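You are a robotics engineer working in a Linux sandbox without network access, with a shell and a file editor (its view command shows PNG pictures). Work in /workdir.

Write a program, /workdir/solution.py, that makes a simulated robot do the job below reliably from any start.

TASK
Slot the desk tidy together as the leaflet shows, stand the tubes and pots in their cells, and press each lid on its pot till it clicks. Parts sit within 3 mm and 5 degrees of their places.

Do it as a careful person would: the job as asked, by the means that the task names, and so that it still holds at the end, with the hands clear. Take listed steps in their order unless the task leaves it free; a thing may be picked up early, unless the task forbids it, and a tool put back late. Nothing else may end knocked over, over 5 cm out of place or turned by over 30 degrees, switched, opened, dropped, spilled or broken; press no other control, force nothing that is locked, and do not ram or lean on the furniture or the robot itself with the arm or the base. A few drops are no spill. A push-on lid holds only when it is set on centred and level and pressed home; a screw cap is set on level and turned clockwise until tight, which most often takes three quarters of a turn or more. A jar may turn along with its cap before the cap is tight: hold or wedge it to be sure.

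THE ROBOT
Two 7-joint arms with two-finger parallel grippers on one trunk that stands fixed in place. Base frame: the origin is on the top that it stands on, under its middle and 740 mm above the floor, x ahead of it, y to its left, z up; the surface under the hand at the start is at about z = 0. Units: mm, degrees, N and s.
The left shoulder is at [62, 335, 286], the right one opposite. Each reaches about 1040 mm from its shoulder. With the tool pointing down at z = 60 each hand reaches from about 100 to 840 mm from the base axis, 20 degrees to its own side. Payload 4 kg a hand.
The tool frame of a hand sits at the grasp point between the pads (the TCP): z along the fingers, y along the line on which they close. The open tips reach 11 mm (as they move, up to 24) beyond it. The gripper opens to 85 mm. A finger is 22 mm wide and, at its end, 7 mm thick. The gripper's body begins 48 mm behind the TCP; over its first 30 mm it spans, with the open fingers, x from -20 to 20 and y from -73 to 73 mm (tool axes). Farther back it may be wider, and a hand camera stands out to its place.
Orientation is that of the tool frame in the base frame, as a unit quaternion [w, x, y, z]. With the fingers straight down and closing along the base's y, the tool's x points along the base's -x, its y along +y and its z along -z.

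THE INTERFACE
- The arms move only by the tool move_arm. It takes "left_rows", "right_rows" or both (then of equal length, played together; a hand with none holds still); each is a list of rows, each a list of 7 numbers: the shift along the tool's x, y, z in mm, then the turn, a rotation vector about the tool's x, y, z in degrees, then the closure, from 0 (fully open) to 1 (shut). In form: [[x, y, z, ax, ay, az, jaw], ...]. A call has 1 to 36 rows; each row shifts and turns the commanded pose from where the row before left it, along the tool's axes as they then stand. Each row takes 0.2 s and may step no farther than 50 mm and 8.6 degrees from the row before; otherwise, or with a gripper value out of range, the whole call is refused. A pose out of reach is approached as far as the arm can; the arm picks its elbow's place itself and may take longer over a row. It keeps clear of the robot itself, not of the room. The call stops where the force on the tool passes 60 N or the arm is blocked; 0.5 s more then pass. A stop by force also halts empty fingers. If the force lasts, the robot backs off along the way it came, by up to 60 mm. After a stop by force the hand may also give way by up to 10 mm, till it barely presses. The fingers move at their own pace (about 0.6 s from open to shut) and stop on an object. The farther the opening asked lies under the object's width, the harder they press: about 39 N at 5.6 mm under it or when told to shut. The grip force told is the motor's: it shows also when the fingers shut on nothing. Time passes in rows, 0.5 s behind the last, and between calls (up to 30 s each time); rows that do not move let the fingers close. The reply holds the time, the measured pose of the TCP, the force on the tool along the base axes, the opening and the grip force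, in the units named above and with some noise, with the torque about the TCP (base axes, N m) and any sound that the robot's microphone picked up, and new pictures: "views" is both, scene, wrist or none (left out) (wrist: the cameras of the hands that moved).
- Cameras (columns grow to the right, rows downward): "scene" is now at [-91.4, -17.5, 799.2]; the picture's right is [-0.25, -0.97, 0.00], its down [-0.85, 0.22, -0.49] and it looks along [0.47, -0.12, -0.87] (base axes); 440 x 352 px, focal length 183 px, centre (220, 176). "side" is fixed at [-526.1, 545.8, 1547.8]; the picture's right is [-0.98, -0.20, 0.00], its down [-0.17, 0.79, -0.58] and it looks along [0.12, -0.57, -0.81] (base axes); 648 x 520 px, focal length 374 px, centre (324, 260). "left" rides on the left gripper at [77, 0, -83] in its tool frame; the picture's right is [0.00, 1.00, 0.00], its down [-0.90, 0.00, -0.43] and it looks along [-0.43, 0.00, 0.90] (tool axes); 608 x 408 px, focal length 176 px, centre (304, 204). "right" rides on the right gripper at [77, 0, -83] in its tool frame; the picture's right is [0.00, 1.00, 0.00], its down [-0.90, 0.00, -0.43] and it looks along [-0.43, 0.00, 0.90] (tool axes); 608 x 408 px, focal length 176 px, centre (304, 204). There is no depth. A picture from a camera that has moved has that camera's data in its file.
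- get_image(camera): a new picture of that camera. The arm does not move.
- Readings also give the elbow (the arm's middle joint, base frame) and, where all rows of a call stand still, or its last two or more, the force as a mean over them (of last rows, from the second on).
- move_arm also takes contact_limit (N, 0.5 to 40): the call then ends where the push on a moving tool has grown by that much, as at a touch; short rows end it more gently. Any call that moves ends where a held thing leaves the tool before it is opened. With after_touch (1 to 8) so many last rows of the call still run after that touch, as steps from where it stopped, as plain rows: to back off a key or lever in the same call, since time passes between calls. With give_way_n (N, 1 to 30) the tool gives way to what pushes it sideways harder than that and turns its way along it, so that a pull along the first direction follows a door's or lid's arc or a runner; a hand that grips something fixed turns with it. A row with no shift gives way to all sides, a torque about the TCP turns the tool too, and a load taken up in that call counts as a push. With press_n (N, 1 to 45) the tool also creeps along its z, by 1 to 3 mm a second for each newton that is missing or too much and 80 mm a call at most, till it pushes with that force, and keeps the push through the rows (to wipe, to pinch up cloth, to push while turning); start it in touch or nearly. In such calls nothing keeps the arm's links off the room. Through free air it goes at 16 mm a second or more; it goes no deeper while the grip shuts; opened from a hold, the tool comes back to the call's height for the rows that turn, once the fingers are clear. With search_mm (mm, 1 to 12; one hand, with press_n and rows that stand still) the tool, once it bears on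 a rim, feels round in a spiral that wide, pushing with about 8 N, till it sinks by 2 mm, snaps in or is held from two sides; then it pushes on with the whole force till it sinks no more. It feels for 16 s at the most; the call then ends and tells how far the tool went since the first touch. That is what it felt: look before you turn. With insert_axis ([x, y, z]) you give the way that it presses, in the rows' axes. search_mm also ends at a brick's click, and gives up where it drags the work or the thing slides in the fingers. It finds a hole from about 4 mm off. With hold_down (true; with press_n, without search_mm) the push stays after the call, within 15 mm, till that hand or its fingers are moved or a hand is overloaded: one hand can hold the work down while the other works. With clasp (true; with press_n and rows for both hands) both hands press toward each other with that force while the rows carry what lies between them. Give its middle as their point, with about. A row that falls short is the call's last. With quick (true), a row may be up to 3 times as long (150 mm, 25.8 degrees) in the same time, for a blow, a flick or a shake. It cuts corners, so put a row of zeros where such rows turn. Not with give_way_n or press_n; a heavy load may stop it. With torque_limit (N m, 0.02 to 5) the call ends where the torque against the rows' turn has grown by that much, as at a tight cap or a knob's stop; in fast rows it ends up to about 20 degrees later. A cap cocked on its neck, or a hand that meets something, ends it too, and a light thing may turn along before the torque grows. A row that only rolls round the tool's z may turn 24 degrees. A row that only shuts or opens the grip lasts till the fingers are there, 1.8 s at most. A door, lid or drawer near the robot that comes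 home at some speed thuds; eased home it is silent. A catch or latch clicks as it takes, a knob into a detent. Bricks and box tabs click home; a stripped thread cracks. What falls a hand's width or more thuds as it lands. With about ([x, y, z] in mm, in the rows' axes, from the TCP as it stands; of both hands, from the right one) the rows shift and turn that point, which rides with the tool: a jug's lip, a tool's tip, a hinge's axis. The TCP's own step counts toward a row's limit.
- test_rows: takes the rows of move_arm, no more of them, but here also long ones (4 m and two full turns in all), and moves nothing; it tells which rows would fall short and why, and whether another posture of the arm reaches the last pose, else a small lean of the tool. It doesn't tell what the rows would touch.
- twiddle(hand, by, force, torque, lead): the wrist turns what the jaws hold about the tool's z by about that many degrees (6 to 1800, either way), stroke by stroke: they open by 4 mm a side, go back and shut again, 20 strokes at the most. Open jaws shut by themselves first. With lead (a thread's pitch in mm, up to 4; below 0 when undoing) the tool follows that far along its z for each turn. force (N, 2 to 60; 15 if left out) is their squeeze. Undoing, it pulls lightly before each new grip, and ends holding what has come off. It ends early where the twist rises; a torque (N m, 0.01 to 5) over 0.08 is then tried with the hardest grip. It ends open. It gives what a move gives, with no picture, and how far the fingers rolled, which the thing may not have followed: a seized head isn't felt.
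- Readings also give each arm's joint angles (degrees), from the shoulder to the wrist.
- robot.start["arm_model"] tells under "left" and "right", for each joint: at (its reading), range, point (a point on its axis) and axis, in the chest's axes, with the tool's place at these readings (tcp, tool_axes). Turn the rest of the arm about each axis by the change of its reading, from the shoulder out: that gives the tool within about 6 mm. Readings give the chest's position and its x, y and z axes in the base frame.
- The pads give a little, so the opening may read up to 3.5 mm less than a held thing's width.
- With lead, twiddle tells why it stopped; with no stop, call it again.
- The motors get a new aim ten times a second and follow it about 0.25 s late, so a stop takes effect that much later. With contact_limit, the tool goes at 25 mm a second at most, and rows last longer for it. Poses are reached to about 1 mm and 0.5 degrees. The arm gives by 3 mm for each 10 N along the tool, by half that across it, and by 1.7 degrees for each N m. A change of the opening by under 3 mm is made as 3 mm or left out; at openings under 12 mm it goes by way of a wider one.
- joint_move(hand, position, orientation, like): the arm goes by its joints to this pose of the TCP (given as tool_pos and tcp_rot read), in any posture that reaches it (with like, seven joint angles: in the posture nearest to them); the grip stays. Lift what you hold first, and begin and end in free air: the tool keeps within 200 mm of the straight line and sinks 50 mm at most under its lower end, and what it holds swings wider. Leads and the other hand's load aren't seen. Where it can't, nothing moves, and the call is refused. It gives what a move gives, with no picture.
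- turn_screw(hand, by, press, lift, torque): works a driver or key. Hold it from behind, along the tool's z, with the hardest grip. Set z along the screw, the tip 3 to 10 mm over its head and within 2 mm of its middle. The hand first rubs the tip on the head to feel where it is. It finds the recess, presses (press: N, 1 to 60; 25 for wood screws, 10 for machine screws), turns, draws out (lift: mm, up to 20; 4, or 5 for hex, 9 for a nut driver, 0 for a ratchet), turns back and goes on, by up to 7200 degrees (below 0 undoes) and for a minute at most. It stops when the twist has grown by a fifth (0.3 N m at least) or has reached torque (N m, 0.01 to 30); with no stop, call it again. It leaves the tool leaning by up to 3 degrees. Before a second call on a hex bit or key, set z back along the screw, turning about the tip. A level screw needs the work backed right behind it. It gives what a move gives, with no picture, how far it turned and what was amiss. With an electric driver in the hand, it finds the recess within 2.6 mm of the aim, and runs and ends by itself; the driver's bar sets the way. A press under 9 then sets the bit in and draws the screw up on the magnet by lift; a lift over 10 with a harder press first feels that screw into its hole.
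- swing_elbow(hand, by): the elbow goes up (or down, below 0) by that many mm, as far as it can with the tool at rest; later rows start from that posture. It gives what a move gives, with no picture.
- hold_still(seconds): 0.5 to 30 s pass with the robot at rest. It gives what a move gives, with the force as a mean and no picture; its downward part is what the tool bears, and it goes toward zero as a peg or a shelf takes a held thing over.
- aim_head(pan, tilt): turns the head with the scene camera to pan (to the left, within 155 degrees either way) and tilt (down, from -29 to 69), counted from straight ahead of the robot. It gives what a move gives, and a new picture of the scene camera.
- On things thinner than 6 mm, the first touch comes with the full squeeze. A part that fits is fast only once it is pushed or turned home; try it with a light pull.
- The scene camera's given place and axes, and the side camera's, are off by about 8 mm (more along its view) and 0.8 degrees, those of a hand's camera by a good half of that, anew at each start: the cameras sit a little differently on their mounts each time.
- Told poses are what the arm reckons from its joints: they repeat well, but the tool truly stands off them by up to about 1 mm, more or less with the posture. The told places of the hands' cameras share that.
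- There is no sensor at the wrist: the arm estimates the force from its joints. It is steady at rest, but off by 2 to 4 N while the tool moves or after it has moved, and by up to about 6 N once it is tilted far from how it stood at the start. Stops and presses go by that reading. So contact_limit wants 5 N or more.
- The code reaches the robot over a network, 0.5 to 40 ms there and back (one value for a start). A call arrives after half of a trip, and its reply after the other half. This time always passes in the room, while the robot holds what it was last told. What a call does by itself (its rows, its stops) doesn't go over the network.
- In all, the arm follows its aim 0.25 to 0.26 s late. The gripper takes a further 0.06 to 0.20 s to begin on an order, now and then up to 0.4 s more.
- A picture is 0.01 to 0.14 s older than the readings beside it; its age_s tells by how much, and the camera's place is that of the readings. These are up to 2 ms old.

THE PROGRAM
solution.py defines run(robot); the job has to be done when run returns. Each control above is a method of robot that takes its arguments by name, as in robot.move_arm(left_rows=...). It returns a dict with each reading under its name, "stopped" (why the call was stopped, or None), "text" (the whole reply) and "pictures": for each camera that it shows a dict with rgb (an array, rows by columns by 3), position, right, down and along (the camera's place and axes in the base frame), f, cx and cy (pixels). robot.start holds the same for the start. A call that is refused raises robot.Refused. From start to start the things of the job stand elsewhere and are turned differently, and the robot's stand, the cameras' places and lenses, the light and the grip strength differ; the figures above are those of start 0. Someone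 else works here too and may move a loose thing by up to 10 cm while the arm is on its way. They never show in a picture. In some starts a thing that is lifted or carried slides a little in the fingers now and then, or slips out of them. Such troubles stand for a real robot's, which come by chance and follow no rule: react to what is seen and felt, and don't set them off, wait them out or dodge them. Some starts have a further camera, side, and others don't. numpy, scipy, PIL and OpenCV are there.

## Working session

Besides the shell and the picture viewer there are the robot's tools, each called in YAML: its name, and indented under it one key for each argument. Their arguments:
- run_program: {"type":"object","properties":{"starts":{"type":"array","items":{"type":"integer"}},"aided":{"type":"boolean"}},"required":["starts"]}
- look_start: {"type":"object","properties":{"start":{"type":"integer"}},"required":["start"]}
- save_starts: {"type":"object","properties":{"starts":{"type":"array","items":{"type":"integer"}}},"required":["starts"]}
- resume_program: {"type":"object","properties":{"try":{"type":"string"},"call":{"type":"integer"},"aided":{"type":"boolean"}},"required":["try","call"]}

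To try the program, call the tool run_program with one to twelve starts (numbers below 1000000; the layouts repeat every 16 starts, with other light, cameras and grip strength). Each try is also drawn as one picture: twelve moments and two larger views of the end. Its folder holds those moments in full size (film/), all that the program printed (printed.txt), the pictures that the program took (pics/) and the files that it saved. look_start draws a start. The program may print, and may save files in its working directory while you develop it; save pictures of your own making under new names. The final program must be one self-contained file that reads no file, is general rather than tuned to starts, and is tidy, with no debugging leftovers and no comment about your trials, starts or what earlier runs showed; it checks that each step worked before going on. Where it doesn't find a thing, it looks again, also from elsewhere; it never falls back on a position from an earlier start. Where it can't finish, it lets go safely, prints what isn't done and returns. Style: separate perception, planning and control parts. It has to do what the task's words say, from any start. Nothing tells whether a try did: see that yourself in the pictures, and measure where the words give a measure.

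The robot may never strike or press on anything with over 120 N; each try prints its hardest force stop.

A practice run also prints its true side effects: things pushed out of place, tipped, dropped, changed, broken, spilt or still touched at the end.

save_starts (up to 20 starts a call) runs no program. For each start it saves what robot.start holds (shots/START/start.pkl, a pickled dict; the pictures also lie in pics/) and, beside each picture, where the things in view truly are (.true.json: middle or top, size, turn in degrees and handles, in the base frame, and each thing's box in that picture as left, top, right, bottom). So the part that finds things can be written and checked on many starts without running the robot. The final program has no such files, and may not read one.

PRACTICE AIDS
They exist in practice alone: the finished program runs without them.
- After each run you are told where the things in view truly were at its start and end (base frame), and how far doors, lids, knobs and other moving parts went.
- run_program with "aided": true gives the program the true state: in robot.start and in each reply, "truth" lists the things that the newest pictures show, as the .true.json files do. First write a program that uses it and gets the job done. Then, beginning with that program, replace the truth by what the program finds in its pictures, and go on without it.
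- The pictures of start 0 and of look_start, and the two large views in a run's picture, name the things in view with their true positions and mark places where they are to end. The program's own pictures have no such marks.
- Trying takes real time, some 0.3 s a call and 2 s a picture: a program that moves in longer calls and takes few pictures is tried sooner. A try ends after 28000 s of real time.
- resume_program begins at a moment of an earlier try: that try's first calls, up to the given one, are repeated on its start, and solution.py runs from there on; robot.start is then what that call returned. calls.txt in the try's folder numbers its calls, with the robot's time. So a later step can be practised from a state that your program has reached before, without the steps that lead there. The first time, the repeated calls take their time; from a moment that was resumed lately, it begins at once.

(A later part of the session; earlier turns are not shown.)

```bash
cd /workdir/dev; cat > e7.py <<'EOF'
from dv import *
from sy import setup
OFF={0:0,1:10,2:-5,3:25,4:0,5:0,6:0,7:50,8:-5,9:90,10:0,11:0,12:-10,13:0,14:10,15:-5}
for s in map(int,sys.argv[1:]):
    sc,arms=setup(s); sc.leaflet=OFF[s]; w=arms[1]; o=[]
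    for p in PARTS:
        if p in sc.loose:
            pl=plan_taking(p,sc,arms,w); w=pl.arm
            if pl.cost>22 or p is SLOTTED[0]: o.append(f'{p.name[:10]}:{pl.cost:.0f}{pl.arm.side[0]}/{180-pl.grasp.tilt:.0f}')
            del sc.loose[p]
        sc.fitted[p]=p.home
    print(s,' '.join(o),flush=True)
    if s in(3,12):
        for pl in ([600,-320],[611,173],[560,0],[504,0],[535,300],[640,-380],[300,0]):
            pl=np.array([*pl,0.]); a=min(arms,key=lambda arm:abs(np.linalg.norm((arm.shoulder - pl)[:2]) - 430.0))
            print('  ',pl,[tuple(int(x) for x in (t@CAMERA_MOUNT).pos[:2]) for t in ring_poses(a,pl,sc,arms)])
EOF
(python3 e7.py 0 1 2 3 4 5 6 7 > /tmp/o1 &  python3 e7.py 8 9 10 11 12 13 14 15 > /tmp/o2; wait); cat /tmp/o1 /tmp/o2
```

```text
0 tall slott:8l/0 purple tub:35l/24 red pot:47l/24 orange pot:22l/0 yellow pot:27r/0
1 tall slott:7l/0 yellow pot:27r/0
2 sloping pa:30r/0 tall slott:9r/0 yellow pot:27l/0
3 tall slott:7l/0 red pot:25l/0
   [ 600. -320.    0.] [(600, -135), (415, -320), (600, -505), (675, -320), (600, -320)]
   [611. 173.   0.] [(426, 172), (611, -12), (611, 358), (611, 173)]
   [560.   0.   0.] [(375, 0), (560, -185), (635, 0), (560, 185), (560, 0)]
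   [504.   0.   0.] [(319, 0), (504, -185), (634, 0), (504, 185), (503, 0)]
   [535. 300.   0.] [(350, 300), (535, 114), (665, 300), (535, 485), (535, 300)]
   [ 640. -380.    0.] [(640, -195), (455, -380), (640, -565), (640, -380)]
   [300.   0.   0.] [(300, -185), (485, 0), (300, 185), (115, 0), (300, 0)]
4 tall slott:33l/0 orange pot:32l/0 yellow pot:28r/0
5 tall slott:7l/0 orange pot:26l/0 yellow pot:26l/0
6 tall slott:10r/0 orange pot:27r/0 yellow pot:23r/0
7 tall slott:7l/0 low slotte:33l/0 orange pot:24r/0
8 tall slott:10r/0 orange pot:24r/0 yellow pot:24r/0
9 tall slott:7l/0 low slotte:24l/0 red pot:25l/0 yellow pot:27r/0
10 tall slott:7l/0 low slotte:36l/0 orange pot:24r/0 yellow pot:29l/0
11 tall slott:7l/0 red pot:31r/24 orange pot:28l/0 yellow pot:26r/0
12 tall slott:7l/0 red pot:25l/0 orange pot:22l/0 yellow pot:44r/24
   [ 600. -320.    0.] [(600, -135), (415, -320), (600, -505), (675, -320), (600, -320)]
   [611. 173.   0.] [(426, 172), (611, -12), (611, 358), (611, 173)]
   [560.   0.   0.] [(560, 185), (375, 0), (560, -185), (635, 0), (560, 0)]
   [504.   0.   0.] [(634, 0), (504, 185), (319, 0), (503, -185), (503, 0)]
   [535. 300.   0.] [(535, 114), (665, 300), (535, 485), (350, 300), (535, 300)]
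   [ 640. -380.    0.] [(640, -195), (455, -380), (640, -565), (640, -380)]
   [300.   0.   0.] [(300, -185), (485, 0), (300, 185), (115, 0), (300, 0)]
13 tall slott:7l/0 yellow pot:26l/0
14 sloping pa:22l/0 tall slott:7l/0 red pot:25r/12 orange pot:27l/0 yellow pot:28r/0
15 tall slott:7l/0 red pot:22l/0 yellow pot:27r/0
```

```bash
cd /workdir/dev; cat > /tmp/p5.py <<'EOF'
import sys; sys.path.insert(0,'/workdir/dev')
from ed import *
sub('35','''    All lie in front of the leaflets' slope, so that the ways between them do too."""
    points = np.r_[obstacles(None, scene, arms), backdrop(scene, [(-700.0, 900.0)])]
''','''    All stay so far in front of the leaflets that the hand can turn any way between them."""
    points, rack = obstacles(None, scene, arms), scene.racks[RACKS[1]]
''')
sub('35','''            cost, in_view = pose_cost(arm, tool, FULL_OPENING, points), -50.0 < (eye - place) @ tool.rot[:, 0] < 110.0
            if in_view and apart(tool, kept_off(arm, tool)) < 1.0 and cost < 15.0:
''','''            cost, in_view = pose_cost(arm, tool, FULL_OPENING, points), -50.0 < (eye - place) @ tool.rot[:, 0] < 110.0
            free = apart(tool, kept_off(arm, tool)) < 1.0 and rack.local(tool.pos)[0] < LEAFLET_FOOT + 30.0
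            if in_view and free and cost < 15.0:
''')
cut('35','''def backdrop(scene, spans):''','''def clearance(''','''def backdrop(scene):
    """Points on the wall, and on the leaflets that lean toward it behind the slotted panels."""
    wall = [[WALL, y, z] for y in range(-700, 700, 20) for z in range(0, 500, 25)]
    leaflets = [[LEAFLET_FOOT + back, y, LEAFLET_SLOPE * back] for back in np.linspace(0.0, LEAFLET_DEPTH, 22)
                for span in scene.leaflet_spans() for y in np.linspace(*span, 30)]
    return scene.racks[RACKS[1]].apply(wall + leaflets)


''')
sub('35','''backdrop(scene, scene.leaflet_spans()), *others''','''backdrop(scene), *others''')
EOF
python3 /tmp/p5.py; ./final.sh; cd ..; python3 dev/lint.py; cd dev; python3 e7.py 3; cat > e2.py <<'EOF'
from e import *
R=(35,151)
mr,fit=calibrate([pv(R,n,85.) for n in (11,14,17,19,22,27)],level(329,15,0,-93))
ml,fit=calibrate([pv(R,n,85.) for n in (41,44,46,49,51,56)],level(329,15,0,-93))
sc=Scene(level(334.8,13.6,0,-93.1),{RACKS[0]:level(355,212,0,-90),RACKS[1]:level(470,0,0,0)},{}, {p:p.home for p in PARTS[:-1]})
lid=LIDS[2]
for n in (643,673):
    v=pv(R,n,28.); v.remount(mr)
    print(n,sight_round([v],lid,level(124.8,251.5,0),known=True).sureness)
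for n in (723,745,764,781):
    v=pv(R,n); v.remount(ml)
    f=fit_in_cell([v],lid,sc.base@lid.home,sc.solids(but=[lid])); print(n,round(f.share(),2),(sc.base.inverse()@f.pose).pos)
for ns in ((784,788,792,794,796),(1398,1400,1404,1408,1410)):
    V=[pv(R,n,85.) for n in ns]
    for v in V: v.remount(ml)
    s=find_round(V,lid,around(np.array([305.,-41,0]),150.),sc,71.); print(s.sureness,s.pose.pos)
EOF
python3 e2.py; cat rec.py | head -80
```

```text
2766 solution.py
3 tall slott:7l/0 red pot:25l/0
   [ 600. -320.    0.] [(600, -135), (415, -320), (600, -505), (600, -320)]
   [611. 173.   0.] [(426, 172), (611, -12), (611, 358), (611, 173)]
   [560.   0.   0.] [(375, 0), (560, -185), (635, 0), (560, 185), (560, 0)]
   [504.   0.   0.] [(319, 0), (504, -185), (579, 0), (504, 185), (504, 0)]
   [535. 300.   0.] [(350, 300), (535, 115), (610, 300), (535, 485), (535, 300)]
   [ 640. -380.    0.] [(640, -195), (455, -380), (640, -565), (640, -380)]
   [300.   0.   0.] [(300, -185), (485, 0), (300, 185), (115, 0), (300, 0)]
643 0.11659302512804666
673 0.106630893142327
723 1.0 [ 53.95 -28.23  71.  ]
745 0.92 [ 59.95 -23.12  71.  ]
764 0.96 [ 59.99 -23.38  71.  ]
781 0.94 [ 60.   -23.35  71.  ]
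0.44612257727687216 [308.36 -44.88  71.  ]
0.47493869048407955 [308.23 -45.69  71.  ]


# ---- development recorder ----
import pickle as _pk, sys as _sys, time as _tm
np.set_printoptions(precision=1,suppress=True,linewidth=200)
_S={'truth':[], 'n':0, 'time':0}
_LOGF=open('log.txt','w')
def log(*a):
    print(f"{_S['time']:.0f} v{_S['n']-1}",*a,file=_LOGF,flush=True)
_look=Arm.look
def _rec_look(self,*a,**k):
    v=_look(self,*a,**k)
    f=_sys._getframe(1); tags=[]
    while f and len(tags)<4: tags.append(f.f_code.co_name); f=f.f_back
    _S['truth']=self.reply.get('truth') or []; _S['n']+=1; _S['time']=self.reply['time']
    with open('views.pkl','ab') as fh:
        _pk.dump(dict(tag='<'.join(tags),side=self.side,rgb=v.rgb.astype(np.uint8),f=v.focal,tool=(v.tool.pos,v.tool.rot),opening=v.opening,
                  mount=(self.mount.pos,self.mount.rot),time=self.reply['time'],truth=self.reply.get('truth')),fh)
    return v
Arm.look=_rec_look
def _extra(r): return [l[:170] for l in r['text'].split('\n') if l.strip() and not l.startswith(('left_','right_','time','chest','head','left joints','right joints','stopped','pictures','stops so far'))]
def _short(s): return s and ('TOUCH' if 'changed by as much' in s else s[-90:])
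_follow=Arm.follow
def _rec_follow(self,poses,**o):
    try: s=_follow(self,poses,**o)
    except Dropped: log('   ! DROP',_short(self.reply['stopped']),_extra(self.reply),self.opening); raise
    _S['time']=self.reply['time']
    e=_extra(self.reply) if 'views' not in o else [l for l in _extra(self.reply) if 'heard' in l]
    if (s and 'changed by as much' not in s) or e: log('   !',_short(s),e,self.pose.pos,self.joints.round())
    return s
Arm.follow=_rec_follow
_sw=Arm.swing_to
def _rec_sw(self,goal):
    j=self.joints; t=self.reply['time']; _sw(self,goal)
    if abs(self.joints[2])>12 or self.reply['stopped'] or self.reply['time']==t: log('   swing',j.round(),'->',self.joints.round(),self.pose.pos-goal.pos,round(self.reply['time']-t,1),self.reply['stopped'])
Arm.swing_to=_rec_sw
_NAME={p:p.name.replace(' tube',' pen tube').replace(' pot',' little pot' if p in POTS else ' pot') for p in PARTS}
for _p in SLOPING: _NAME[_p]='sloping panel'
def _tr(name,near=None):
    T=[t for t in _S['truth'] if t['name']==name]
    if near is not None: T.sort(key=lambda t:np.linalg.norm(np.array(t['centre'])-near))
    return T[0] if T else None
def _mid(p): return np.array([0,0,36.5 if p in SLOPING else p.height/2])
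def _err(p,pose):
    t=pose and _tr(_NAME[p],pose.apply(_mid(p)))
    return f"err{pose.local(t['centre'])-_mid(p)} tilt{t['tilt']}" if t else ''
def _berr(pose):
    t=_tr('grooved base')
    return f"berr{pose.local(t['centre'])[:2]} {wrap(t['yaw']-pose.yaw):.1f}" if t else ''
def _fit(f): return f"s{f.share():.2f} n{f.count()} fl{f.count(FLUTES)}"
def _arm(j): a=j.arm; return f"{a.pose.pos} F{a.force} op{a.opening} {_short(a.reply['stopped']) or ''}"
def _held(j):
    h=j.hold
    if not h: return ''
    d=h.taken@h.grasp.inverse(); sl=np.r_[d.apply(_mid(h.part))-_mid(h.part),turn_vector(d.rot)]
    return (f"SLIP{sl} " if np.abs(sl).max()>.01 else '')+'held '+_err(h.part,h.pose(j.arm.pose))
def note(tag,*a):
    if tag in('judged','drags'): pass
    elif tag=='neighbour':
        if a[1].share()<=.3 or apart(a[1].pose,a[2])>2 or a[1].pose.tilt>1: log('  neighbour',a[0].name,_fit(a[1]),a[2].local(a[1].pose.pos),round(a[1].pose.tilt),_err(a[0],a[1].pose))
    elif tag=='checked':
        j,p,f,g=a; T=_S['truth']; log('  checked',_fit(f),_err(p,f.pose),'guess',_err(p,g),'moved',g.local(f.pose.pos),turn_vector(g.rot.T@f.pose.rot))
    elif tag=='play': log('  play',_fit(a[0]),a[1].pos[:2],round(a[1].yaw,1))
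    elif tag=='trouble':
        import traceback; log('TROUBLE',traceback.format_exc())
    elif tag=='drag': q=a[0]; log('DRAG',q.arm.side,'pull' if q.on_face else 'push',round(q.cost),q.tool.pos,q.shift)
    elif tag=='searched':
        j,p,s,place=a; sc=j.scene
        if not s.pose: return log('  searched nothing',place)
        log('  searched',p.name,f"{s.sureness:.2f}",s.pose.pos,round(s.pose.tilt),_err(p,s.pose))
        with open('scenes.pkl','ab') as fh:
            _pk.dump(dict(part=p.name,n=_S['n'],place=place,base=(sc.base.pos,sc.base.rot),racks=[(q.pos,q.rot) for q in sc.racks.values()],
              loose={k.name:(q.pos,q.rot) for k,q in sc.loose.items()},fitted=[k.name for k in sc.fitted],truth=[t for t in _S['truth'] if t['name']==_NAME[p]]),fh)
    elif tag in('handover','standing up'):
        q=a[1]; log('PINCH',a[0].name,q and f'{q.arm.side} {q.cost:.0f} {q.tool.pos} lean{180-q.tool.tilt:.0f} w{q.width:.1f} to{q.goal.tilt:.0f}')
    elif tag in('pinching','pinched'): log(' ',tag,_arm(a[0]),'off',a[0].arm.pose.pos-a[1].tool.pos)
    elif tag=='offered': j,p,f,pose,g,q=a; log(' ',tag,_fit(f),_err(p,f.pose),'own',_err(p,pose),round(pose.tilt,1),'guess',_err(p,g),q and f'{q.cost:.0f} {q.grasp.pos}')
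    elif tag=='found' or (tag=='confirm' and len(a)==2): log(' ',tag,a[0].name,f"{a[1].sureness:.2f}",a[1].pose and a[1].pose.pos[:2],_err(a[0],a[1].pose))
    elif tag=='confirm': log(' ',tag,_fit(a[1]),'own',_fit(a[2]),_err(a[0],a[2].pose))
    elif tag=='calibrated': d=CAMERA_MOUNT.inverse()@a[0]; log(tag,d.pos,turn_vector(d.rot),_fit(a[1]),a[1].pose.pos,_berr(a[1].pose))
```

```bash
cd /workdir; wc -l solution.py; python3 dev/lint.py; python3 -c "import ast;ast.parse(open('solution.py').read())"; ls; ls runs 2>/dev/null | tail
```

```text
2766 solution.py
dev
dump.py
pics
runs
shots
solution.py
start0
035_start147
035_start148
035_start149
035_start150
035_start151
035_start152
035_start153
035_start154
035_start155
035_start156
```

```bash
cd /workdir; cp solution.py /tmp/clean_036.py; cp -r dev/src /tmp/src_036
```

```text
(no output)
```

run_program:
  starts: [157,158,159,160,161,162,163,164,165,166,167,168]
  aided: false

```text
start 157: the program ran to its end; ended at 891 s after 654 calls; force stops 0; side effects: none; picture: runs/036_start157/film.png
truly, at the start (base frame, mm): grooved base middle [283.0, 14.0, 8.0], turned -90.0 degrees; sloping panel middle [355.0, 263.0, 43.0], turned -90.0 degrees; sloping panel middle [355.0, 229.0, 43.0], turned -90.0 degrees; sloping panel middle [355.0, 195.0, 43.0], turned -90.0 degrees; sloping panel middle [355.0, 161.0, 43.0], turned -90.0 degrees; low slotted panel middle [436.0, 0.0, 23.0], turned -90.0 degrees; medium slotted panel middle [470.0, 0.0, 30.0], turned -90.0 degrees; tall slotted panel middle [504.0, 0.0, 37.0], turned -90.0 degrees; blue pen tube middle [470.0, -197.0, 56.0], turned -111.0 degrees; teal pen tube middle [244.0, -133.0, 50.0], turned -137.0 degrees; purple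 pen tube middle [375.0, -231.0, 44.0], turned 90.0 degrees; red little pot middle [527.0, -282.0, 31.0], turned 36.0 degrees; orange little pot middle [147.0, 87.0, 31.0], turned 47.0 degrees; yellow little pot middle [107.0, -113.0, 31.0], turned -146.0 degrees; red pot lid middle [166.0, 176.0, 13.0], turned -65.0 degrees; orange pot lid middle [490.0, 222.0, 13.0], turned 177.0 degrees
truly, at the end (base frame, mm): grooved base middle [289.0, 14.0, 8.0], turned -89.0 degrees; sloping panel middle [288.0, 98.0, 44.0], turned -90.0 degrees; sloping panel middle [289.0, 42.0, 44.0], turned -90.0 degrees; sloping panel middle [290.0, -14.0, 44.0], turned -90.0 degrees; sloping panel middle [290.0, -70.0, 44.0], turned -90.0 degrees; low slotted panel middle [233.0, 13.0, 32.0], turned -89.0 degrees; medium slotted panel middle [289.0, 13.0, 39.0], turned -89.0 degrees; tall slotted panel middle [346.0, 14.0, 46.0], turned -89.0 degrees; blue pen tube middle [316.0, 71.0, 71.0], turned -70.0 degrees; teal pen tube middle [317.0, 14.0, 65.0], turned -115.0 degrees; purple pen tube middle [318.0, -40.0, 59.0], turned 91.0 degrees; red little pot middle [261.0, 70.0, 46.0], turned 146.0 degrees; orange little pot middle [261.0, 15.0, 46.0], turned 28.0 degrees; yellow little pot middle [262.0, -43.0, 46.0], turned -125.0 degrees; red pot lid middle [261.0, 70.0, 84.0], turned -74.0 degrees; orange pot lid middle [261.0, 15.0, 84.0], turned 137.0 degrees

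start 158: the program ran to its end; ended at 906 s after 657 calls; force stops 0; side effects: none; picture: runs/036_start158/film.png
truly, at the start (base frame, mm): grooved base middle [309.0, -80.0, 8.0], turned -87.0 degrees; sloping panel middle [355.0, 163.0, 43.0], turned -90.0 degrees; sloping panel middle [355.0, 129.0, 43.0], turned -90.0 degrees; sloping panel middle [355.0, 95.0, 43.0], turned -90.0 degrees; sloping panel middle [355.0, 61.0, 43.0], turned -90.0 degrees; low slotted panel middle [436.0, -100.0, 23.0], turned -90.0 degrees; medium slotted panel middle [470.0, -100.0, 30.0], turned -90.0 degrees; tall slotted panel middle [504.0, -100.0, 37.0], turned -90.0 degrees; blue pen tube middle [305.0, -238.0, 56.0], turned -35.0 degrees; teal pen tube middle [450.0, -419.0, 50.0], turned -161.0 degrees; purple pen tube middle [449.0, -302.0, 44.0], turned -118.0 degrees; red little pot middle [259.0, -322.0, 31.0], turned -110.0 degrees; orange little pot middle [146.0, -148.0, 31.0], turned 96.0 degrees; yellow little pot middle [358.0, -367.0, 31.0], turned 124.0 degrees; red pot lid middle [167.0, 74.0, 13.0], turned 160.0 degrees; orange pot lid middle [483.0, 56.0, 13.0], turned 19.0 degrees
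truly, at the end (base frame, mm): grooved base middle [306.0, -80.0, 8.0], turned -88.0 degrees; sloping panel middle [303.0, 4.0, 44.0], turned -88.0 degrees; sloping panel middle [305.0, -52.0, 44.0], turned -88.0 degrees; sloping panel middle [307.0, -108.0, 44.0], turned -88.0 degrees; sloping panel middle [309.0, -164.0, 44.0], turned -88.0 degrees; low slotted panel middle [249.0, -82.0, 32.0], turned -88.0 degrees; medium slotted panel middle [305.0, -80.0, 39.0], turned -88.0 degrees; tall slotted panel middle [362.0, -78.0, 46.0], turned -88.0 degrees; blue pen tube middle [332.0, -22.0, 71.0], turned -3.0 degrees; teal pen tube middle [333.0, -78.0, 65.0], turned -109.0 degrees; purple pen tube middle [336.0, -136.0, 59.0], turned 14.0 degrees; red little pot middle [276.0, -24.0, 46.0], turned 71.0 degrees; orange little pot middle [277.0, -81.0, 46.0], turned 108.0 degrees; yellow little pot middle [280.0, -137.0, 46.0], turned 166.0 degrees; red pot lid middle [276.0, -24.0, 84.0], turned 131.0 degrees; orange pot lid middle [277.0, -81.0, 84.0], turned 13.0 degrees

start 159: the program ran to its end; ended at 826 s after 564 calls; force stops 0; side effects: none; picture: runs/036_start159/film.png
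truly, at the start (base frame, mm): grooved base middle [299.0, -38.0, 8.0], turned -88.0 degrees; sloping panel middle [355.0, 213.0, 43.0], turned -90.0 degrees; sloping panel middle [355.0, 179.0, 43.0], turned -90.0 degrees; sloping panel middle [355.0, 145.0, 43.0], turned -90.0 degrees; sloping panel middle [355.0, 111.0, 43.0], turned -90.0 degrees; low slotted panel middle [436.0, -50.0, 23.0], turned -90.0 degrees; medium slotted panel middle [470.0, -50.0, 30.0], turned -90.0 degrees; tall slotted panel middle [504.0, -50.0, 37.0], turned -90.0 degrees; blue pen tube middle [433.0, -235.0, 56.0], turned -96.0 degrees; teal pen tube middle [439.0, -364.0, 50.0], turned -179.0 degrees; purple pen tube middle [163.0, -24.0, 44.0], turned -173.0 degrees; red little pot middle [236.0, -233.0, 31.0], turned -99.0 degrees; orange little pot middle [308.0, -198.0, 31.0], turned -32.0 degrees; yellow little pot middle [574.0, -318.0, 31.0], turned -42.0 degrees; red pot lid middle [146.0, 187.0, 13.0], turned 56.0 degrees; orange pot lid middle [481.0, 92.0, 13.0], turned -6.0 degrees
truly, at the end (base frame, mm): grooved base middle [306.0, -38.0, 8.0], turned -87.0 degrees; sloping panel middle [302.0, 45.0, 44.0], turned -87.0 degrees; sloping panel middle [304.0, -11.0, 44.0], turned -87.0 degrees; sloping panel middle [307.0, -67.0, 44.0], turned -87.0 degrees; sloping panel middle [310.0, -123.0, 44.0], turned -87.0 degrees; low slotted panel middle [250.0, -42.0, 32.0], turned -87.0 degrees; medium slotted panel middle [306.0, -39.0, 39.0], turned -87.0 degrees; tall slotted panel middle [362.0, -36.0, 46.0], turned -87.0 degrees; blue pen tube middle [332.0, 19.0, 71.0], turned -63.0 degrees; teal pen tube middle [334.0, -37.0, 65.0], turned -126.0 degrees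; purple pen tube middle [336.0, -93.0, 59.0], turned -80.0 degrees; red little pot middle [274.0, 16.0, 46.0], turned -156.0 degrees; orange little pot middle [277.0, -40.0, 46.0], turned -30.0 degrees; yellow little pot middle [280.0, -96.0, 46.0], turned -1.0 degrees; red pot lid middle [274.0, 16.0, 84.0], turned 20.0 degrees; orange pot lid middle [277.0, -40.0, 84.0], turned 7.0 degrees

start 160: the program ran to its end; ended at 931 s after 611 calls; force stops 0; side effects: none; picture: runs/036_start160/film.png
truly, at the start (base frame, mm): grooved base middle [230.0, -117.0, 8.0], turned -6.0 degrees; sloping panel middle [355.0, 163.0, 43.0], turned -90.0 degrees; sloping panel middle [355.0, 129.0, 43.0], turned -90.0 degrees; sloping panel middle [355.0, 95.0, 43.0], turned -90.0 degrees; sloping panel middle [355.0, 61.0, 43.0], turned -90.0 degrees; low slotted panel middle [436.0, -100.0, 23.0], turned -90.0 degrees; medium slotted panel middle [470.0, -100.0, 30.0], turned -90.0 degrees; tall slotted panel middle [504.0, -100.0, 37.0], turned -90.0 degrees; blue pen tube middle [424.0, -285.0, 56.0], turned 99.0 degrees; teal pen tube middle [391.0, -382.0, 50.0], turned 6.0 degrees; purple pen tube middle [110.0, -248.0, 44.0], turned -104.0 degrees; red little pot middle [177.0, -351.0, 31.0], turned -178.0 degrees; orange little pot middle [299.0, -243.0, 31.0], turned -86.0 degrees; yellow little pot middle [489.0, -409.0, 31.0], turned 30.0 degrees; red pot lid middle [193.0, 123.0, 13.0], turned -98.0 degrees; orange pot lid middle [482.0, 180.0, 13.0], turned 17.0 degrees
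truly, at the end (base frame, mm): grooved base middle [230.0, -116.0, 8.0], turned -6.0 degrees; sloping panel middle [146.0, -107.0, 44.0], turned -6.0 degrees; sloping panel middle [202.0, -114.0, 44.0], turned -6.0 degrees; sloping panel middle [257.0, -120.0, 44.0], turned -6.0 degrees; sloping panel middle [313.0, -126.0, 44.0], turned -7.0 degrees; low slotted panel middle [223.0, -173.0, 32.0], turned -6.0 degrees; medium slotted panel middle [230.0, -117.0, 39.0], turned -7.0 degrees; tall slotted panel middle [236.0, -62.0, 46.0], turned -6.0 degrees; blue pen tube middle [178.0, -83.0, 71.0], turned 153.0 degrees; teal pen tube middle [233.0, -89.0, 65.0], turned 110.0 degrees; purple pen tube middle [289.0, -95.0, 59.0], turned -82.0 degrees; red little pot middle [171.0, -138.0, 46.0], turned 59.0 degrees; orange little pot middle [228.0, -145.0, 46.0], turned -82.0 degrees; yellow little pot middle [283.0, -151.0, 46.0], turned 113.0 degrees; red pot lid middle [171.0, -138.0, 84.0], turned -114.0 degrees; orange pot lid middle [228.0, -145.0, 84.0], turned -29.0 degrees

start 161: the program ran to its end; ended at 978 s after 737 calls; force stops 0; side effects: none; picture: runs/036_start161/film.png
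truly, at the start (base frame, mm): grooved base middle [311.0, -45.0, 8.0], turned -86.0 degrees; sloping panel middle [355.0, 213.0, 43.0], turned -90.0 degrees; sloping panel middle [355.0, 179.0, 43.0], turned -90.0 degrees; sloping panel middle [355.0, 145.0, 43.0], turned -90.0 degrees; sloping panel middle [355.0, 111.0, 43.0], turned -90.0 degrees; low slotted panel middle [436.0, -50.0, 23.0], turned -90.0 degrees; medium slotted panel middle [470.0, -50.0, 30.0], turned -90.0 degrees; tall slotted panel middle [504.0, -50.0, 37.0], turned -90.0 degrees; blue pen tube middle [343.0, -364.0, 56.0], turned -23.0 degrees; teal pen tube middle [159.0, -227.0, 50.0], turned -55.0 degrees; purple pen tube middle [463.0, -228.0, 44.0], turned -122.0 degrees; red little pot middle [250.0, -208.0, 31.0], turned -99.0 degrees; orange little pot middle [178.0, 7.0, 31.0], turned -134.0 degrees; yellow little pot middle [592.0, -321.0, 31.0], turned -123.0 degrees; red pot lid middle [135.0, -91.0, 13.0], turned 119.0 degrees; orange pot lid middle [576.0, 233.0, 13.0], turned 123.0 degrees
truly, at the end (base frame, mm): grooved base middle [320.0, -43.0, 8.0], turned -86.0 degrees; sloping panel middle [313.0, 40.0, 44.0], turned -86.0 degrees; sloping panel middle [318.0, -15.0, 44.0], turned -86.0 degrees; sloping panel middle [322.0, -71.0, 44.0], turned -86.0 degrees; sloping panel middle [327.0, -127.0, 44.0], turned -86.0 degrees; low slotted panel middle [264.0, -48.0, 32.0], turned -85.0 degrees; medium slotted panel middle [320.0, -44.0, 39.0], turned -85.0 degrees; tall slotted panel middle [376.0, -39.0, 46.0], turned -85.0 degrees; blue pen tube middle [344.0, 15.0, 71.0], turned 31.0 degrees; teal pen tube middle [349.0, -41.0, 65.0], turned -12.0 degrees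; purple pen tube middle [353.0, -97.0, 59.0], turned -107.0 degrees; red little pot middle [288.0, 11.0, 46.0], turned -115.0 degrees; orange little pot middle [292.0, -44.0, 46.0], turned -90.0 degrees; yellow little pot middle [296.0, -101.0, 46.0], turned -91.0 degrees; red pot lid middle [288.0, 11.0, 84.0], turned 85.0 degrees; orange pot lid middle [292.0, -44.0, 84.0], turned 77.0 degrees

start 162: the program ran to its end; ended at 894 s after 613 calls; force stops 0; side effects: none; picture: runs/036_start162/film.png
truly, at the start (base frame, mm): grooved base middle [276.0, -60.0, 8.0], turned 6.0 degrees; sloping panel middle [355.0, 263.0, 43.0], turned -90.0 degrees; sloping panel middle [355.0, 229.0, 43.0], turned -90.0 degrees; sloping panel middle [355.0, 195.0, 43.0], turned -90.0 degrees; sloping panel middle [355.0, 161.0, 43.0], turned -90.0 degrees; low slotted panel middle [436.0, 0.0, 23.0], turned -90.0 degrees; medium slotted panel middle [470.0, 0.0, 30.0], turned -90.0 degrees; tall slotted panel middle [504.0, 0.0, 37.0], turned -90.0 degrees; blue pen tube middle [491.0, -310.0, 56.0], turned -43.0 degrees; teal pen tube middle [460.0, -198.0, 50.0], turned -17.0 degrees; purple pen tube middle [365.0, -253.0, 44.0], turned 57.0 degrees; red little pot middle [122.0, -17.0, 31.0], turned 92.0 degrees; orange little pot middle [361.0, -326.0, 31.0], turned 89.0 degrees; yellow little pot middle [247.0, -200.0, 31.0], turned -170.0 degrees; red pot lid middle [86.0, 116.0, 13.0], turned 68.0 degrees; orange pot lid middle [495.0, 259.0, 13.0], turned 102.0 degrees
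truly, at the end (base frame, mm): grooved base middle [276.0, -57.0, 8.0], turned 6.0 degrees; sloping panel middle [193.0, -67.0, 44.0], turned 6.0 degrees; sloping panel middle [249.0, -61.0, 44.0], turned 6.0 degrees; sloping panel middle [304.0, -54.0, 44.0], turned 6.0 degrees; sloping panel middle [360.0, -48.0, 44.0], turned 6.0 degrees; low slotted panel middle [283.0, -113.0, 32.0], turned 7.0 degrees; medium slotted panel middle [277.0, -58.0, 39.0], turned 7.0 degrees; tall slotted panel middle [271.0, -2.0, 46.0], turned 7.0 degrees; blue pen tube middle [217.0, -36.0, 71.0], turned 34.0 degrees; teal pen tube middle [274.0, -30.0, 65.0], turned 79.0 degrees; purple pen tube middle [329.0, -24.0, 59.0], turned 84.0 degrees; red little pot middle [223.0, -92.0, 46.0], turned 39.0 degrees; orange little pot middle [279.0, -86.0, 46.0], turned 176.0 degrees; yellow little pot middle [335.0, -80.0, 46.0], turned -104.0 degrees; red pot lid middle [223.0, -92.0, 84.0], turned 34.0 degrees; orange pot lid middle [279.0, -86.0, 84.0], turned 54.0 degrees

start 163: the program ran to its end; ended at 828 s after 571 calls; force stops 0; side effects: none; picture: runs/036_start163/film.png
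truly, at the start (base frame, mm): grooved base middle [228.0, -47.0, 8.0], turned 180.0 degrees; sloping panel middle [355.0, 263.0, 43.0], turned -90.0 degrees; sloping panel middle [355.0, 229.0, 43.0], turned -90.0 degrees; sloping panel middle [355.0, 195.0, 43.0], turned -90.0 degrees; sloping panel middle [355.0, 161.0, 43.0], turned -90.0 degrees; low slotted panel middle [436.0, 0.0, 23.0], turned -90.0 degrees; medium slotted panel middle [470.0, 0.0, 30.0], turned -90.0 degrees; tall slotted panel middle [504.0, 0.0, 37.0], turned -90.0 degrees; blue pen tube middle [437.0, -290.0, 56.0], turned 34.0 degrees; teal pen tube middle [333.0, -283.0, 50.0], turned 27.0 degrees; purple pen tube middle [567.0, -289.0, 44.0], turned 119.0 degrees; red little pot middle [197.0, -230.0, 31.0], turned 51.0 degrees; orange little pot middle [405.0, -182.0, 31.0], turned 105.0 degrees; yellow little pot middle [314.0, -198.0, 31.0], turned -47.0 degrees; red pot lid middle [370.0, 84.0, 13.0], turned -100.0 degrees; orange pot lid middle [261.0, 91.0, 13.0], turned 109.0 degrees
truly, at the end (base frame, mm): grooved base middle [228.0, -55.0, 8.0], turned -180.0 degrees; sloping panel middle [311.0, -54.0, 44.0], turned -180.0 degrees; sloping panel middle [255.0, -54.0, 44.0], turned -180.0 degrees; sloping panel middle [199.0, -55.0, 44.0], turned -180.0 degrees; sloping panel middle [143.0, -55.0, 44.0], turned -180.0 degrees; low slotted panel middle [227.0, 1.0, 32.0], turned -179.0 degrees; medium slotted panel middle [227.0, -54.0, 39.0], turned -180.0 degrees; tall slotted panel middle [227.0, -110.0, 46.0], turned -180.0 degrees; blue pen tube middle [284.0, -82.0, 71.0], turned 84.0 degrees; teal pen tube middle [228.0, -83.0, 65.0], turned 128.0 degrees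; purple pen tube middle [171.0, -82.0, 59.0], turned 179.0 degrees; red little pot middle [283.0, -26.0, 46.0], turned 52.0 degrees; orange little pot middle [228.0, -27.0, 46.0], turned 105.0 degrees; yellow little pot middle [171.0, -27.0, 46.0], turned -59.0 degrees; red pot lid middle [283.0, -26.0, 84.0], turned -119.0 degrees; orange pot lid middle [228.0, -27.0, 84.0], turned 89.0 degrees

start 164: the program ran to its end; ended at 920 s after 618 calls; force stops 0; side effects: none; picture: runs/036_start164/film.png
truly, at the start (base frame, mm): grooved base middle [170.0, -32.0, 8.0], turned 75.0 degrees; sloping panel middle [355.0, 263.0, 43.0], turned -90.0 degrees; sloping panel middle [355.0, 229.0, 43.0], turned -90.0 degrees; sloping panel middle [355.0, 195.0, 43.0], turned -90.0 degrees; sloping panel middle [355.0, 161.0, 43.0], turned -90.0 degrees; low slotted panel middle [436.0, 0.0, 23.0], turned -90.0 degrees; medium slotted panel middle [470.0, 0.0, 30.0], turned -90.0 degrees; tall slotted panel middle [504.0, 0.0, 37.0], turned -90.0 degrees; blue pen tube middle [572.0, -292.0, 56.0], turned 44.0 degrees; teal pen tube middle [426.0, -278.0, 50.0], turned -140.0 degrees; purple pen tube middle [469.0, -201.0, 44.0], turned 31.0 degrees; red little pot middle [362.0, -192.0, 31.0], turned -88.0 degrees; orange little pot middle [166.0, -218.0, 31.0], turned -76.0 degrees; yellow little pot middle [336.0, -301.0, 31.0], turned 115.0 degrees; red pot lid middle [159.0, 185.0, 13.0], turned -42.0 degrees; orange pot lid middle [328.0, 83.0, 13.0], turned -105.0 degrees
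truly, at the end (base frame, mm): grooved base middle [163.0, -29.0, 8.0], turned 75.0 degrees; sloping panel middle [142.0, -110.0, 44.0], turned 75.0 degrees; sloping panel middle [156.0, -55.0, 44.0], turned 75.0 degrees; sloping panel middle [170.0, -1.0, 44.0], turned 75.0 degrees; sloping panel middle [185.0, 53.0, 44.0], turned 75.0 degrees; low slotted panel middle [217.0, -43.0, 32.0], turned 75.0 degrees; medium slotted panel middle [163.0, -28.0, 39.0], turned 75.0 degrees; tall slotted panel middle [109.0, -14.0, 46.0], turned 75.0 degrees; blue pen tube middle [120.0, -75.0, 71.0], turned 119.0 degrees; teal pen tube middle [136.0, -20.0, 65.0], turned -75.0 degrees; purple pen tube middle [151.0, 32.0, 59.0], turned -73.0 degrees; red little pot middle [177.0, -90.0, 46.0], turned -3.0 degrees; orange little pot middle [191.0, -36.0, 46.0], turned -40.0 degrees; yellow little pot middle [205.0, 18.0, 46.0], turned 170.0 degrees; red pot lid middle [177.0, -90.0, 84.0], turned -66.0 degrees; orange pot lid middle [191.0, -36.0, 84.0], turned -100.0 degrees

start 165: the program ran to its end; ended at 812 s after 592 calls; force stops 0; side effects: none; picture: runs/036_start165/film.png
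truly, at the start (base frame, mm): grooved base middle [294.0, -76.0, 8.0], turned -80.0 degrees; sloping panel middle [355.0, 213.0, 43.0], turned -90.0 degrees; sloping panel middle [355.0, 179.0, 43.0], turned -90.0 degrees; sloping panel middle [355.0, 145.0, 43.0], turned -90.0 degrees; sloping panel middle [355.0, 111.0, 43.0], turned -90.0 degrees; low slotted panel middle [436.0, -50.0, 23.0], turned -90.0 degrees; medium slotted panel middle [470.0, -50.0, 30.0], turned -90.0 degrees; tall slotted panel middle [504.0, -50.0, 37.0], turned -90.0 degrees; blue pen tube middle [541.0, -334.0, 56.0], turned -15.0 degrees; teal pen tube middle [359.0, -345.0, 50.0], turned -7.0 degrees; purple pen tube middle [72.0, -109.0, 44.0], turned -91.0 degrees; red little pot middle [458.0, -256.0, 31.0], turned 55.0 degrees; orange little pot middle [143.0, -115.0, 31.0], turned -1.0 degrees; yellow little pot middle [201.0, -262.0, 31.0], turned 2.0 degrees; red pot lid middle [172.0, 111.0, 13.0], turned 89.0 degrees; orange pot lid middle [573.0, 229.0, 13.0], turned -156.0 degrees
truly, at the end (base frame, mm): grooved base middle [300.0, -77.0, 8.0], turned -79.0 degrees; sloping panel middle [284.0, 5.0, 44.0], turned -79.0 degrees; sloping panel middle [294.0, -50.0, 44.0], turned -79.0 degrees; sloping panel middle [304.0, -105.0, 44.0], turned -79.0 degrees; sloping panel middle [315.0, -161.0, 44.0], turned -79.0 degrees; low slotted panel middle [244.0, -88.0, 32.0], turned -79.0 degrees; medium slotted panel middle [299.0, -78.0, 39.0], turned -79.0 degrees; tall slotted panel middle [354.0, -68.0, 46.0], turned -79.0 degrees; blue pen tube middle [317.0, -16.0, 71.0], turned 36.0 degrees; teal pen tube middle [328.0, -72.0, 65.0], turned 43.0 degrees; purple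 pen tube middle [338.0, -128.0, 59.0], turned -50.0 degrees; red little pot middle [262.0, -28.0, 46.0], turned 177.0 degrees; orange little pot middle [271.0, -82.0, 46.0], turned 9.0 degrees; yellow little pot middle [282.0, -139.0, 46.0], turned -27.0 degrees; red pot lid middle [262.0, -28.0, 84.0], turned 90.0 degrees; orange pot lid middle [271.0, -82.0, 84.0], turned 155.0 degrees

start 166: the program ran to its end; ended at 921 s after 623 calls; force stops 0; side effects: none; picture: runs/036_start166/film.png
truly, at the start (base frame, mm): grooved base middle [231.0, -17.0, 8.0], turned 109.0 degrees; sloping panel middle [355.0, 263.0, 43.0], turned -90.0 degrees; sloping panel middle [355.0, 229.0, 43.0], turned -90.0 degrees; sloping panel middle [355.0, 195.0, 43.0], turned -90.0 degrees; sloping panel middle [355.0, 161.0, 43.0], turned -90.0 degrees; low slotted panel middle [436.0, 0.0, 23.0], turned -90.0 degrees; medium slotted panel middle [470.0, 0.0, 30.0], turned -90.0 degrees; tall slotted panel middle [504.0, 0.0, 37.0], turned -90.0 degrees; blue pen tube middle [472.0, -148.0, 56.0], turned 179.0 degrees; teal pen tube middle [443.0, -288.0, 50.0], turned 177.0 degrees; purple pen tube middle [351.0, -197.0, 44.0], turned 154.0 degrees; red little pot middle [242.0, -184.0, 31.0], turned -29.0 degrees; orange little pot middle [455.0, -227.0, 31.0], turned 91.0 degrees; yellow little pot middle [352.0, -272.0, 31.0], turned -130.0 degrees; red pot lid middle [32.0, 148.0, 13.0], turned 63.0 degrees; orange pot lid middle [482.0, 302.0, 13.0], turned -156.0 degrees
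truly, at the end (base frame, mm): grooved base middle [227.0, -18.0, 8.0], turned 109.0 degrees; sloping panel middle [255.0, -98.0, 44.0], turned 109.0 degrees; sloping panel middle [237.0, -45.0, 44.0], turned 109.0 degrees; sloping panel middle [218.0, 8.0, 44.0], turned 109.0 degrees; sloping panel middle [200.0, 61.0, 44.0], turned 109.0 degrees; low slotted panel middle [281.0, -1.0, 32.0], turned 109.0 degrees; medium slotted panel middle [228.0, -19.0, 39.0], turned 109.0 degrees; tall slotted panel middle [174.0, -37.0, 46.0], turned 109.0 degrees; blue pen tube middle [220.0, -81.0, 71.0], turned -153.0 degrees; teal pen tube middle [201.0, -27.0, 65.0], turned -124.0 degrees; purple pen tube middle [184.0, 26.0, 59.0], turned -127.0 degrees; red little pot middle [272.0, -62.0, 46.0], turned -82.0 degrees; orange little pot middle [254.0, -9.0, 46.0], turned 130.0 degrees; yellow little pot middle [236.0, 44.0, 46.0], turned -82.0 degrees; red pot lid middle [272.0, -62.0, 84.0], turned 22.0 degrees; orange pot lid middle [254.0, -9.0, 84.0], turned 142.0 degrees

start 167: the program ran to its end; ended at 851 s after 625 calls; force stops 0; side effects: none; picture: runs/036_start167/film.png
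truly, at the start (base frame, mm): grooved base middle [329.0, 15.0, 8.0], turned -93.0 degrees; sloping panel middle [355.0, 263.0, 43.0], turned -90.0 degrees; sloping panel middle [355.0, 229.0, 43.0], turned -90.0 degrees; sloping panel middle [355.0, 195.0, 43.0], turned -90.0 degrees; sloping panel middle [355.0, 161.0, 43.0], turned -90.0 degrees; low slotted panel middle [436.0, 0.0, 23.0], turned -90.0 degrees; medium slotted panel middle [470.0, 0.0, 30.0], turned -90.0 degrees; tall slotted panel middle [504.0, 0.0, 37.0], turned -90.0 degrees; blue pen tube middle [536.0, -222.0, 56.0], turned -73.0 degrees; teal pen tube middle [487.0, -310.0, 50.0], turned 115.0 degrees; purple pen tube middle [89.0, -126.0, 44.0], turned -121.0 degrees; red little pot middle [280.0, -210.0, 31.0], turned 108.0 degrees; orange little pot middle [114.0, -45.0, 31.0], turned -32.0 degrees; yellow little pot middle [430.0, -146.0, 31.0], turned 52.0 degrees; red pot lid middle [181.0, 31.0, 13.0], turned 123.0 degrees; orange pot lid middle [149.0, 143.0, 13.0], turned 175.0 degrees
truly, at the end (base frame, mm): grooved base middle [334.0, 13.0, 8.0], turned -94.0 degrees; sloping panel middle [338.0, 97.0, 44.0], turned -94.0 degrees; sloping panel middle [335.0, 41.0, 44.0], turned -94.0 degrees; sloping panel middle [331.0, -15.0, 44.0], turned -94.0 degrees; sloping panel middle [328.0, -71.0, 44.0], turned -94.0 degrees; low slotted panel middle [277.0, 17.0, 32.0], turned -94.0 degrees; medium slotted panel middle [333.0, 13.0, 39.0], turned -94.0 degrees; tall slotted panel middle [389.0, 10.0, 46.0], turned -94.0 degrees; blue pen tube middle [366.0, 68.0, 71.0], turned -36.0 degrees; teal pen tube middle [362.0, 11.0, 65.0], turned 161.0 degrees; purple pen tube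 middle [359.0, -44.0, 59.0], turned -15.0 degrees; red little pot middle [309.0, 71.0, 46.0], turned -126.0 degrees; orange little pot middle [305.0, 16.0, 46.0], turned -115.0 degrees; yellow little pot middle [303.0, -41.0, 46.0], turned 90.0 degrees; red pot lid middle [309.0, 71.0, 84.0], turned 109.0 degrees; orange pot lid middle [305.0, 16.0, 84.0], turned 151.0 degrees

start 168: the program ran to its end; ended at 936 s after 654 calls; force stops 0; side effects: none; picture: runs/036_start168/film.png
truly, at the start (base frame, mm): grooved base middle [202.0, 18.0, 8.0], turned 117.0 degrees; sloping panel middle [355.0, 263.0, 43.0], turned -90.0 degrees; sloping panel middle [355.0, 229.0, 43.0], turned -90.0 degrees; sloping panel middle [355.0, 195.0, 43.0], turned -90.0 degrees; sloping panel middle [355.0, 161.0, 43.0], turned -90.0 degrees; low slotted panel middle [436.0, 0.0, 23.0], turned -90.0 degrees; medium slotted panel middle [470.0, 0.0, 30.0], turned -90.0 degrees; tall slotted panel middle [504.0, 0.0, 37.0], turned -90.0 degrees; blue pen tube middle [513.0, -268.0, 56.0], turned -125.0 degrees; teal pen tube middle [496.0, -161.0, 50.0], turned 161.0 degrees; purple pen tube middle [376.0, -147.0, 44.0], turned -110.0 degrees; red little pot middle [375.0, 87.0, 31.0], turned -72.0 degrees; orange little pot middle [296.0, -192.0, 31.0], turned -15.0 degrees; yellow little pot middle [336.0, -293.0, 31.0], turned 27.0 degrees; red pot lid middle [175.0, 219.0, 13.0], turned -20.0 degrees; orange pot lid middle [420.0, 308.0, 13.0], turned -66.0 degrees
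truly, at the end (base frame, mm): grooved base middle [201.0, 17.0, 8.0], turned 117.0 degrees; sloping panel middle [239.0, -57.0, 44.0], turned 117.0 degrees; sloping panel middle [214.0, -7.0, 44.0], turned 117.0 degrees; sloping panel middle [189.0, 43.0, 44.0], turned 117.0 degrees; sloping panel middle [164.0, 93.0, 44.0], turned 117.0 degrees; low slotted panel middle [252.0, 44.0, 32.0], turned 117.0 degrees; medium slotted panel middle [202.0, 18.0, 39.0], turned 117.0 degrees; tall slotted panel middle [151.0, -7.0, 46.0], turned 117.0 degrees; blue pen tube middle [201.0, -45.0, 71.0], turned -38.0 degrees; teal pen tube middle [176.0, 4.0, 65.0], turned -152.0 degrees; purple pen tube middle [152.0, 55.0, 59.0], turned -73.0 degrees; red little pot middle [253.0, -20.0, 46.0], turned -74.0 degrees; orange little pot middle [226.0, 30.0, 46.0], turned 61.0 degrees; yellow little pot middle [202.0, 81.0, 46.0], turned 93.0 degrees; red pot lid middle [253.0, -20.0, 84.0], turned -43.0 degrees; orange pot lid middle [226.0, 30.0, 84.0], turned -119.0 degrees
```

```bash
cd /workdir; for d in runs/036_*; do echo "== $d"; cat $d/printed.txt; done; ls runs/036_start157; ls runs/036_start157/film
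```

```text
== runs/036_start157
== runs/036_start158
== runs/036_start159
== runs/036_start160
== runs/036_start161
== runs/036_start162
== runs/036_start163
== runs/036_start164
== runs/036_start165
== runs/036_start166
== runs/036_start167
== runs/036_start168
calls.txt
film
film.png
pics
printed.txt
solution.py
00_0s.png
01_38s.png
02_78s.png
03_100s.png
04_148s.png
05_210s.png
06_296s.png
07_409s.png
08_565s.png
09_663s.png
10_776s.png
11_891s.png
```

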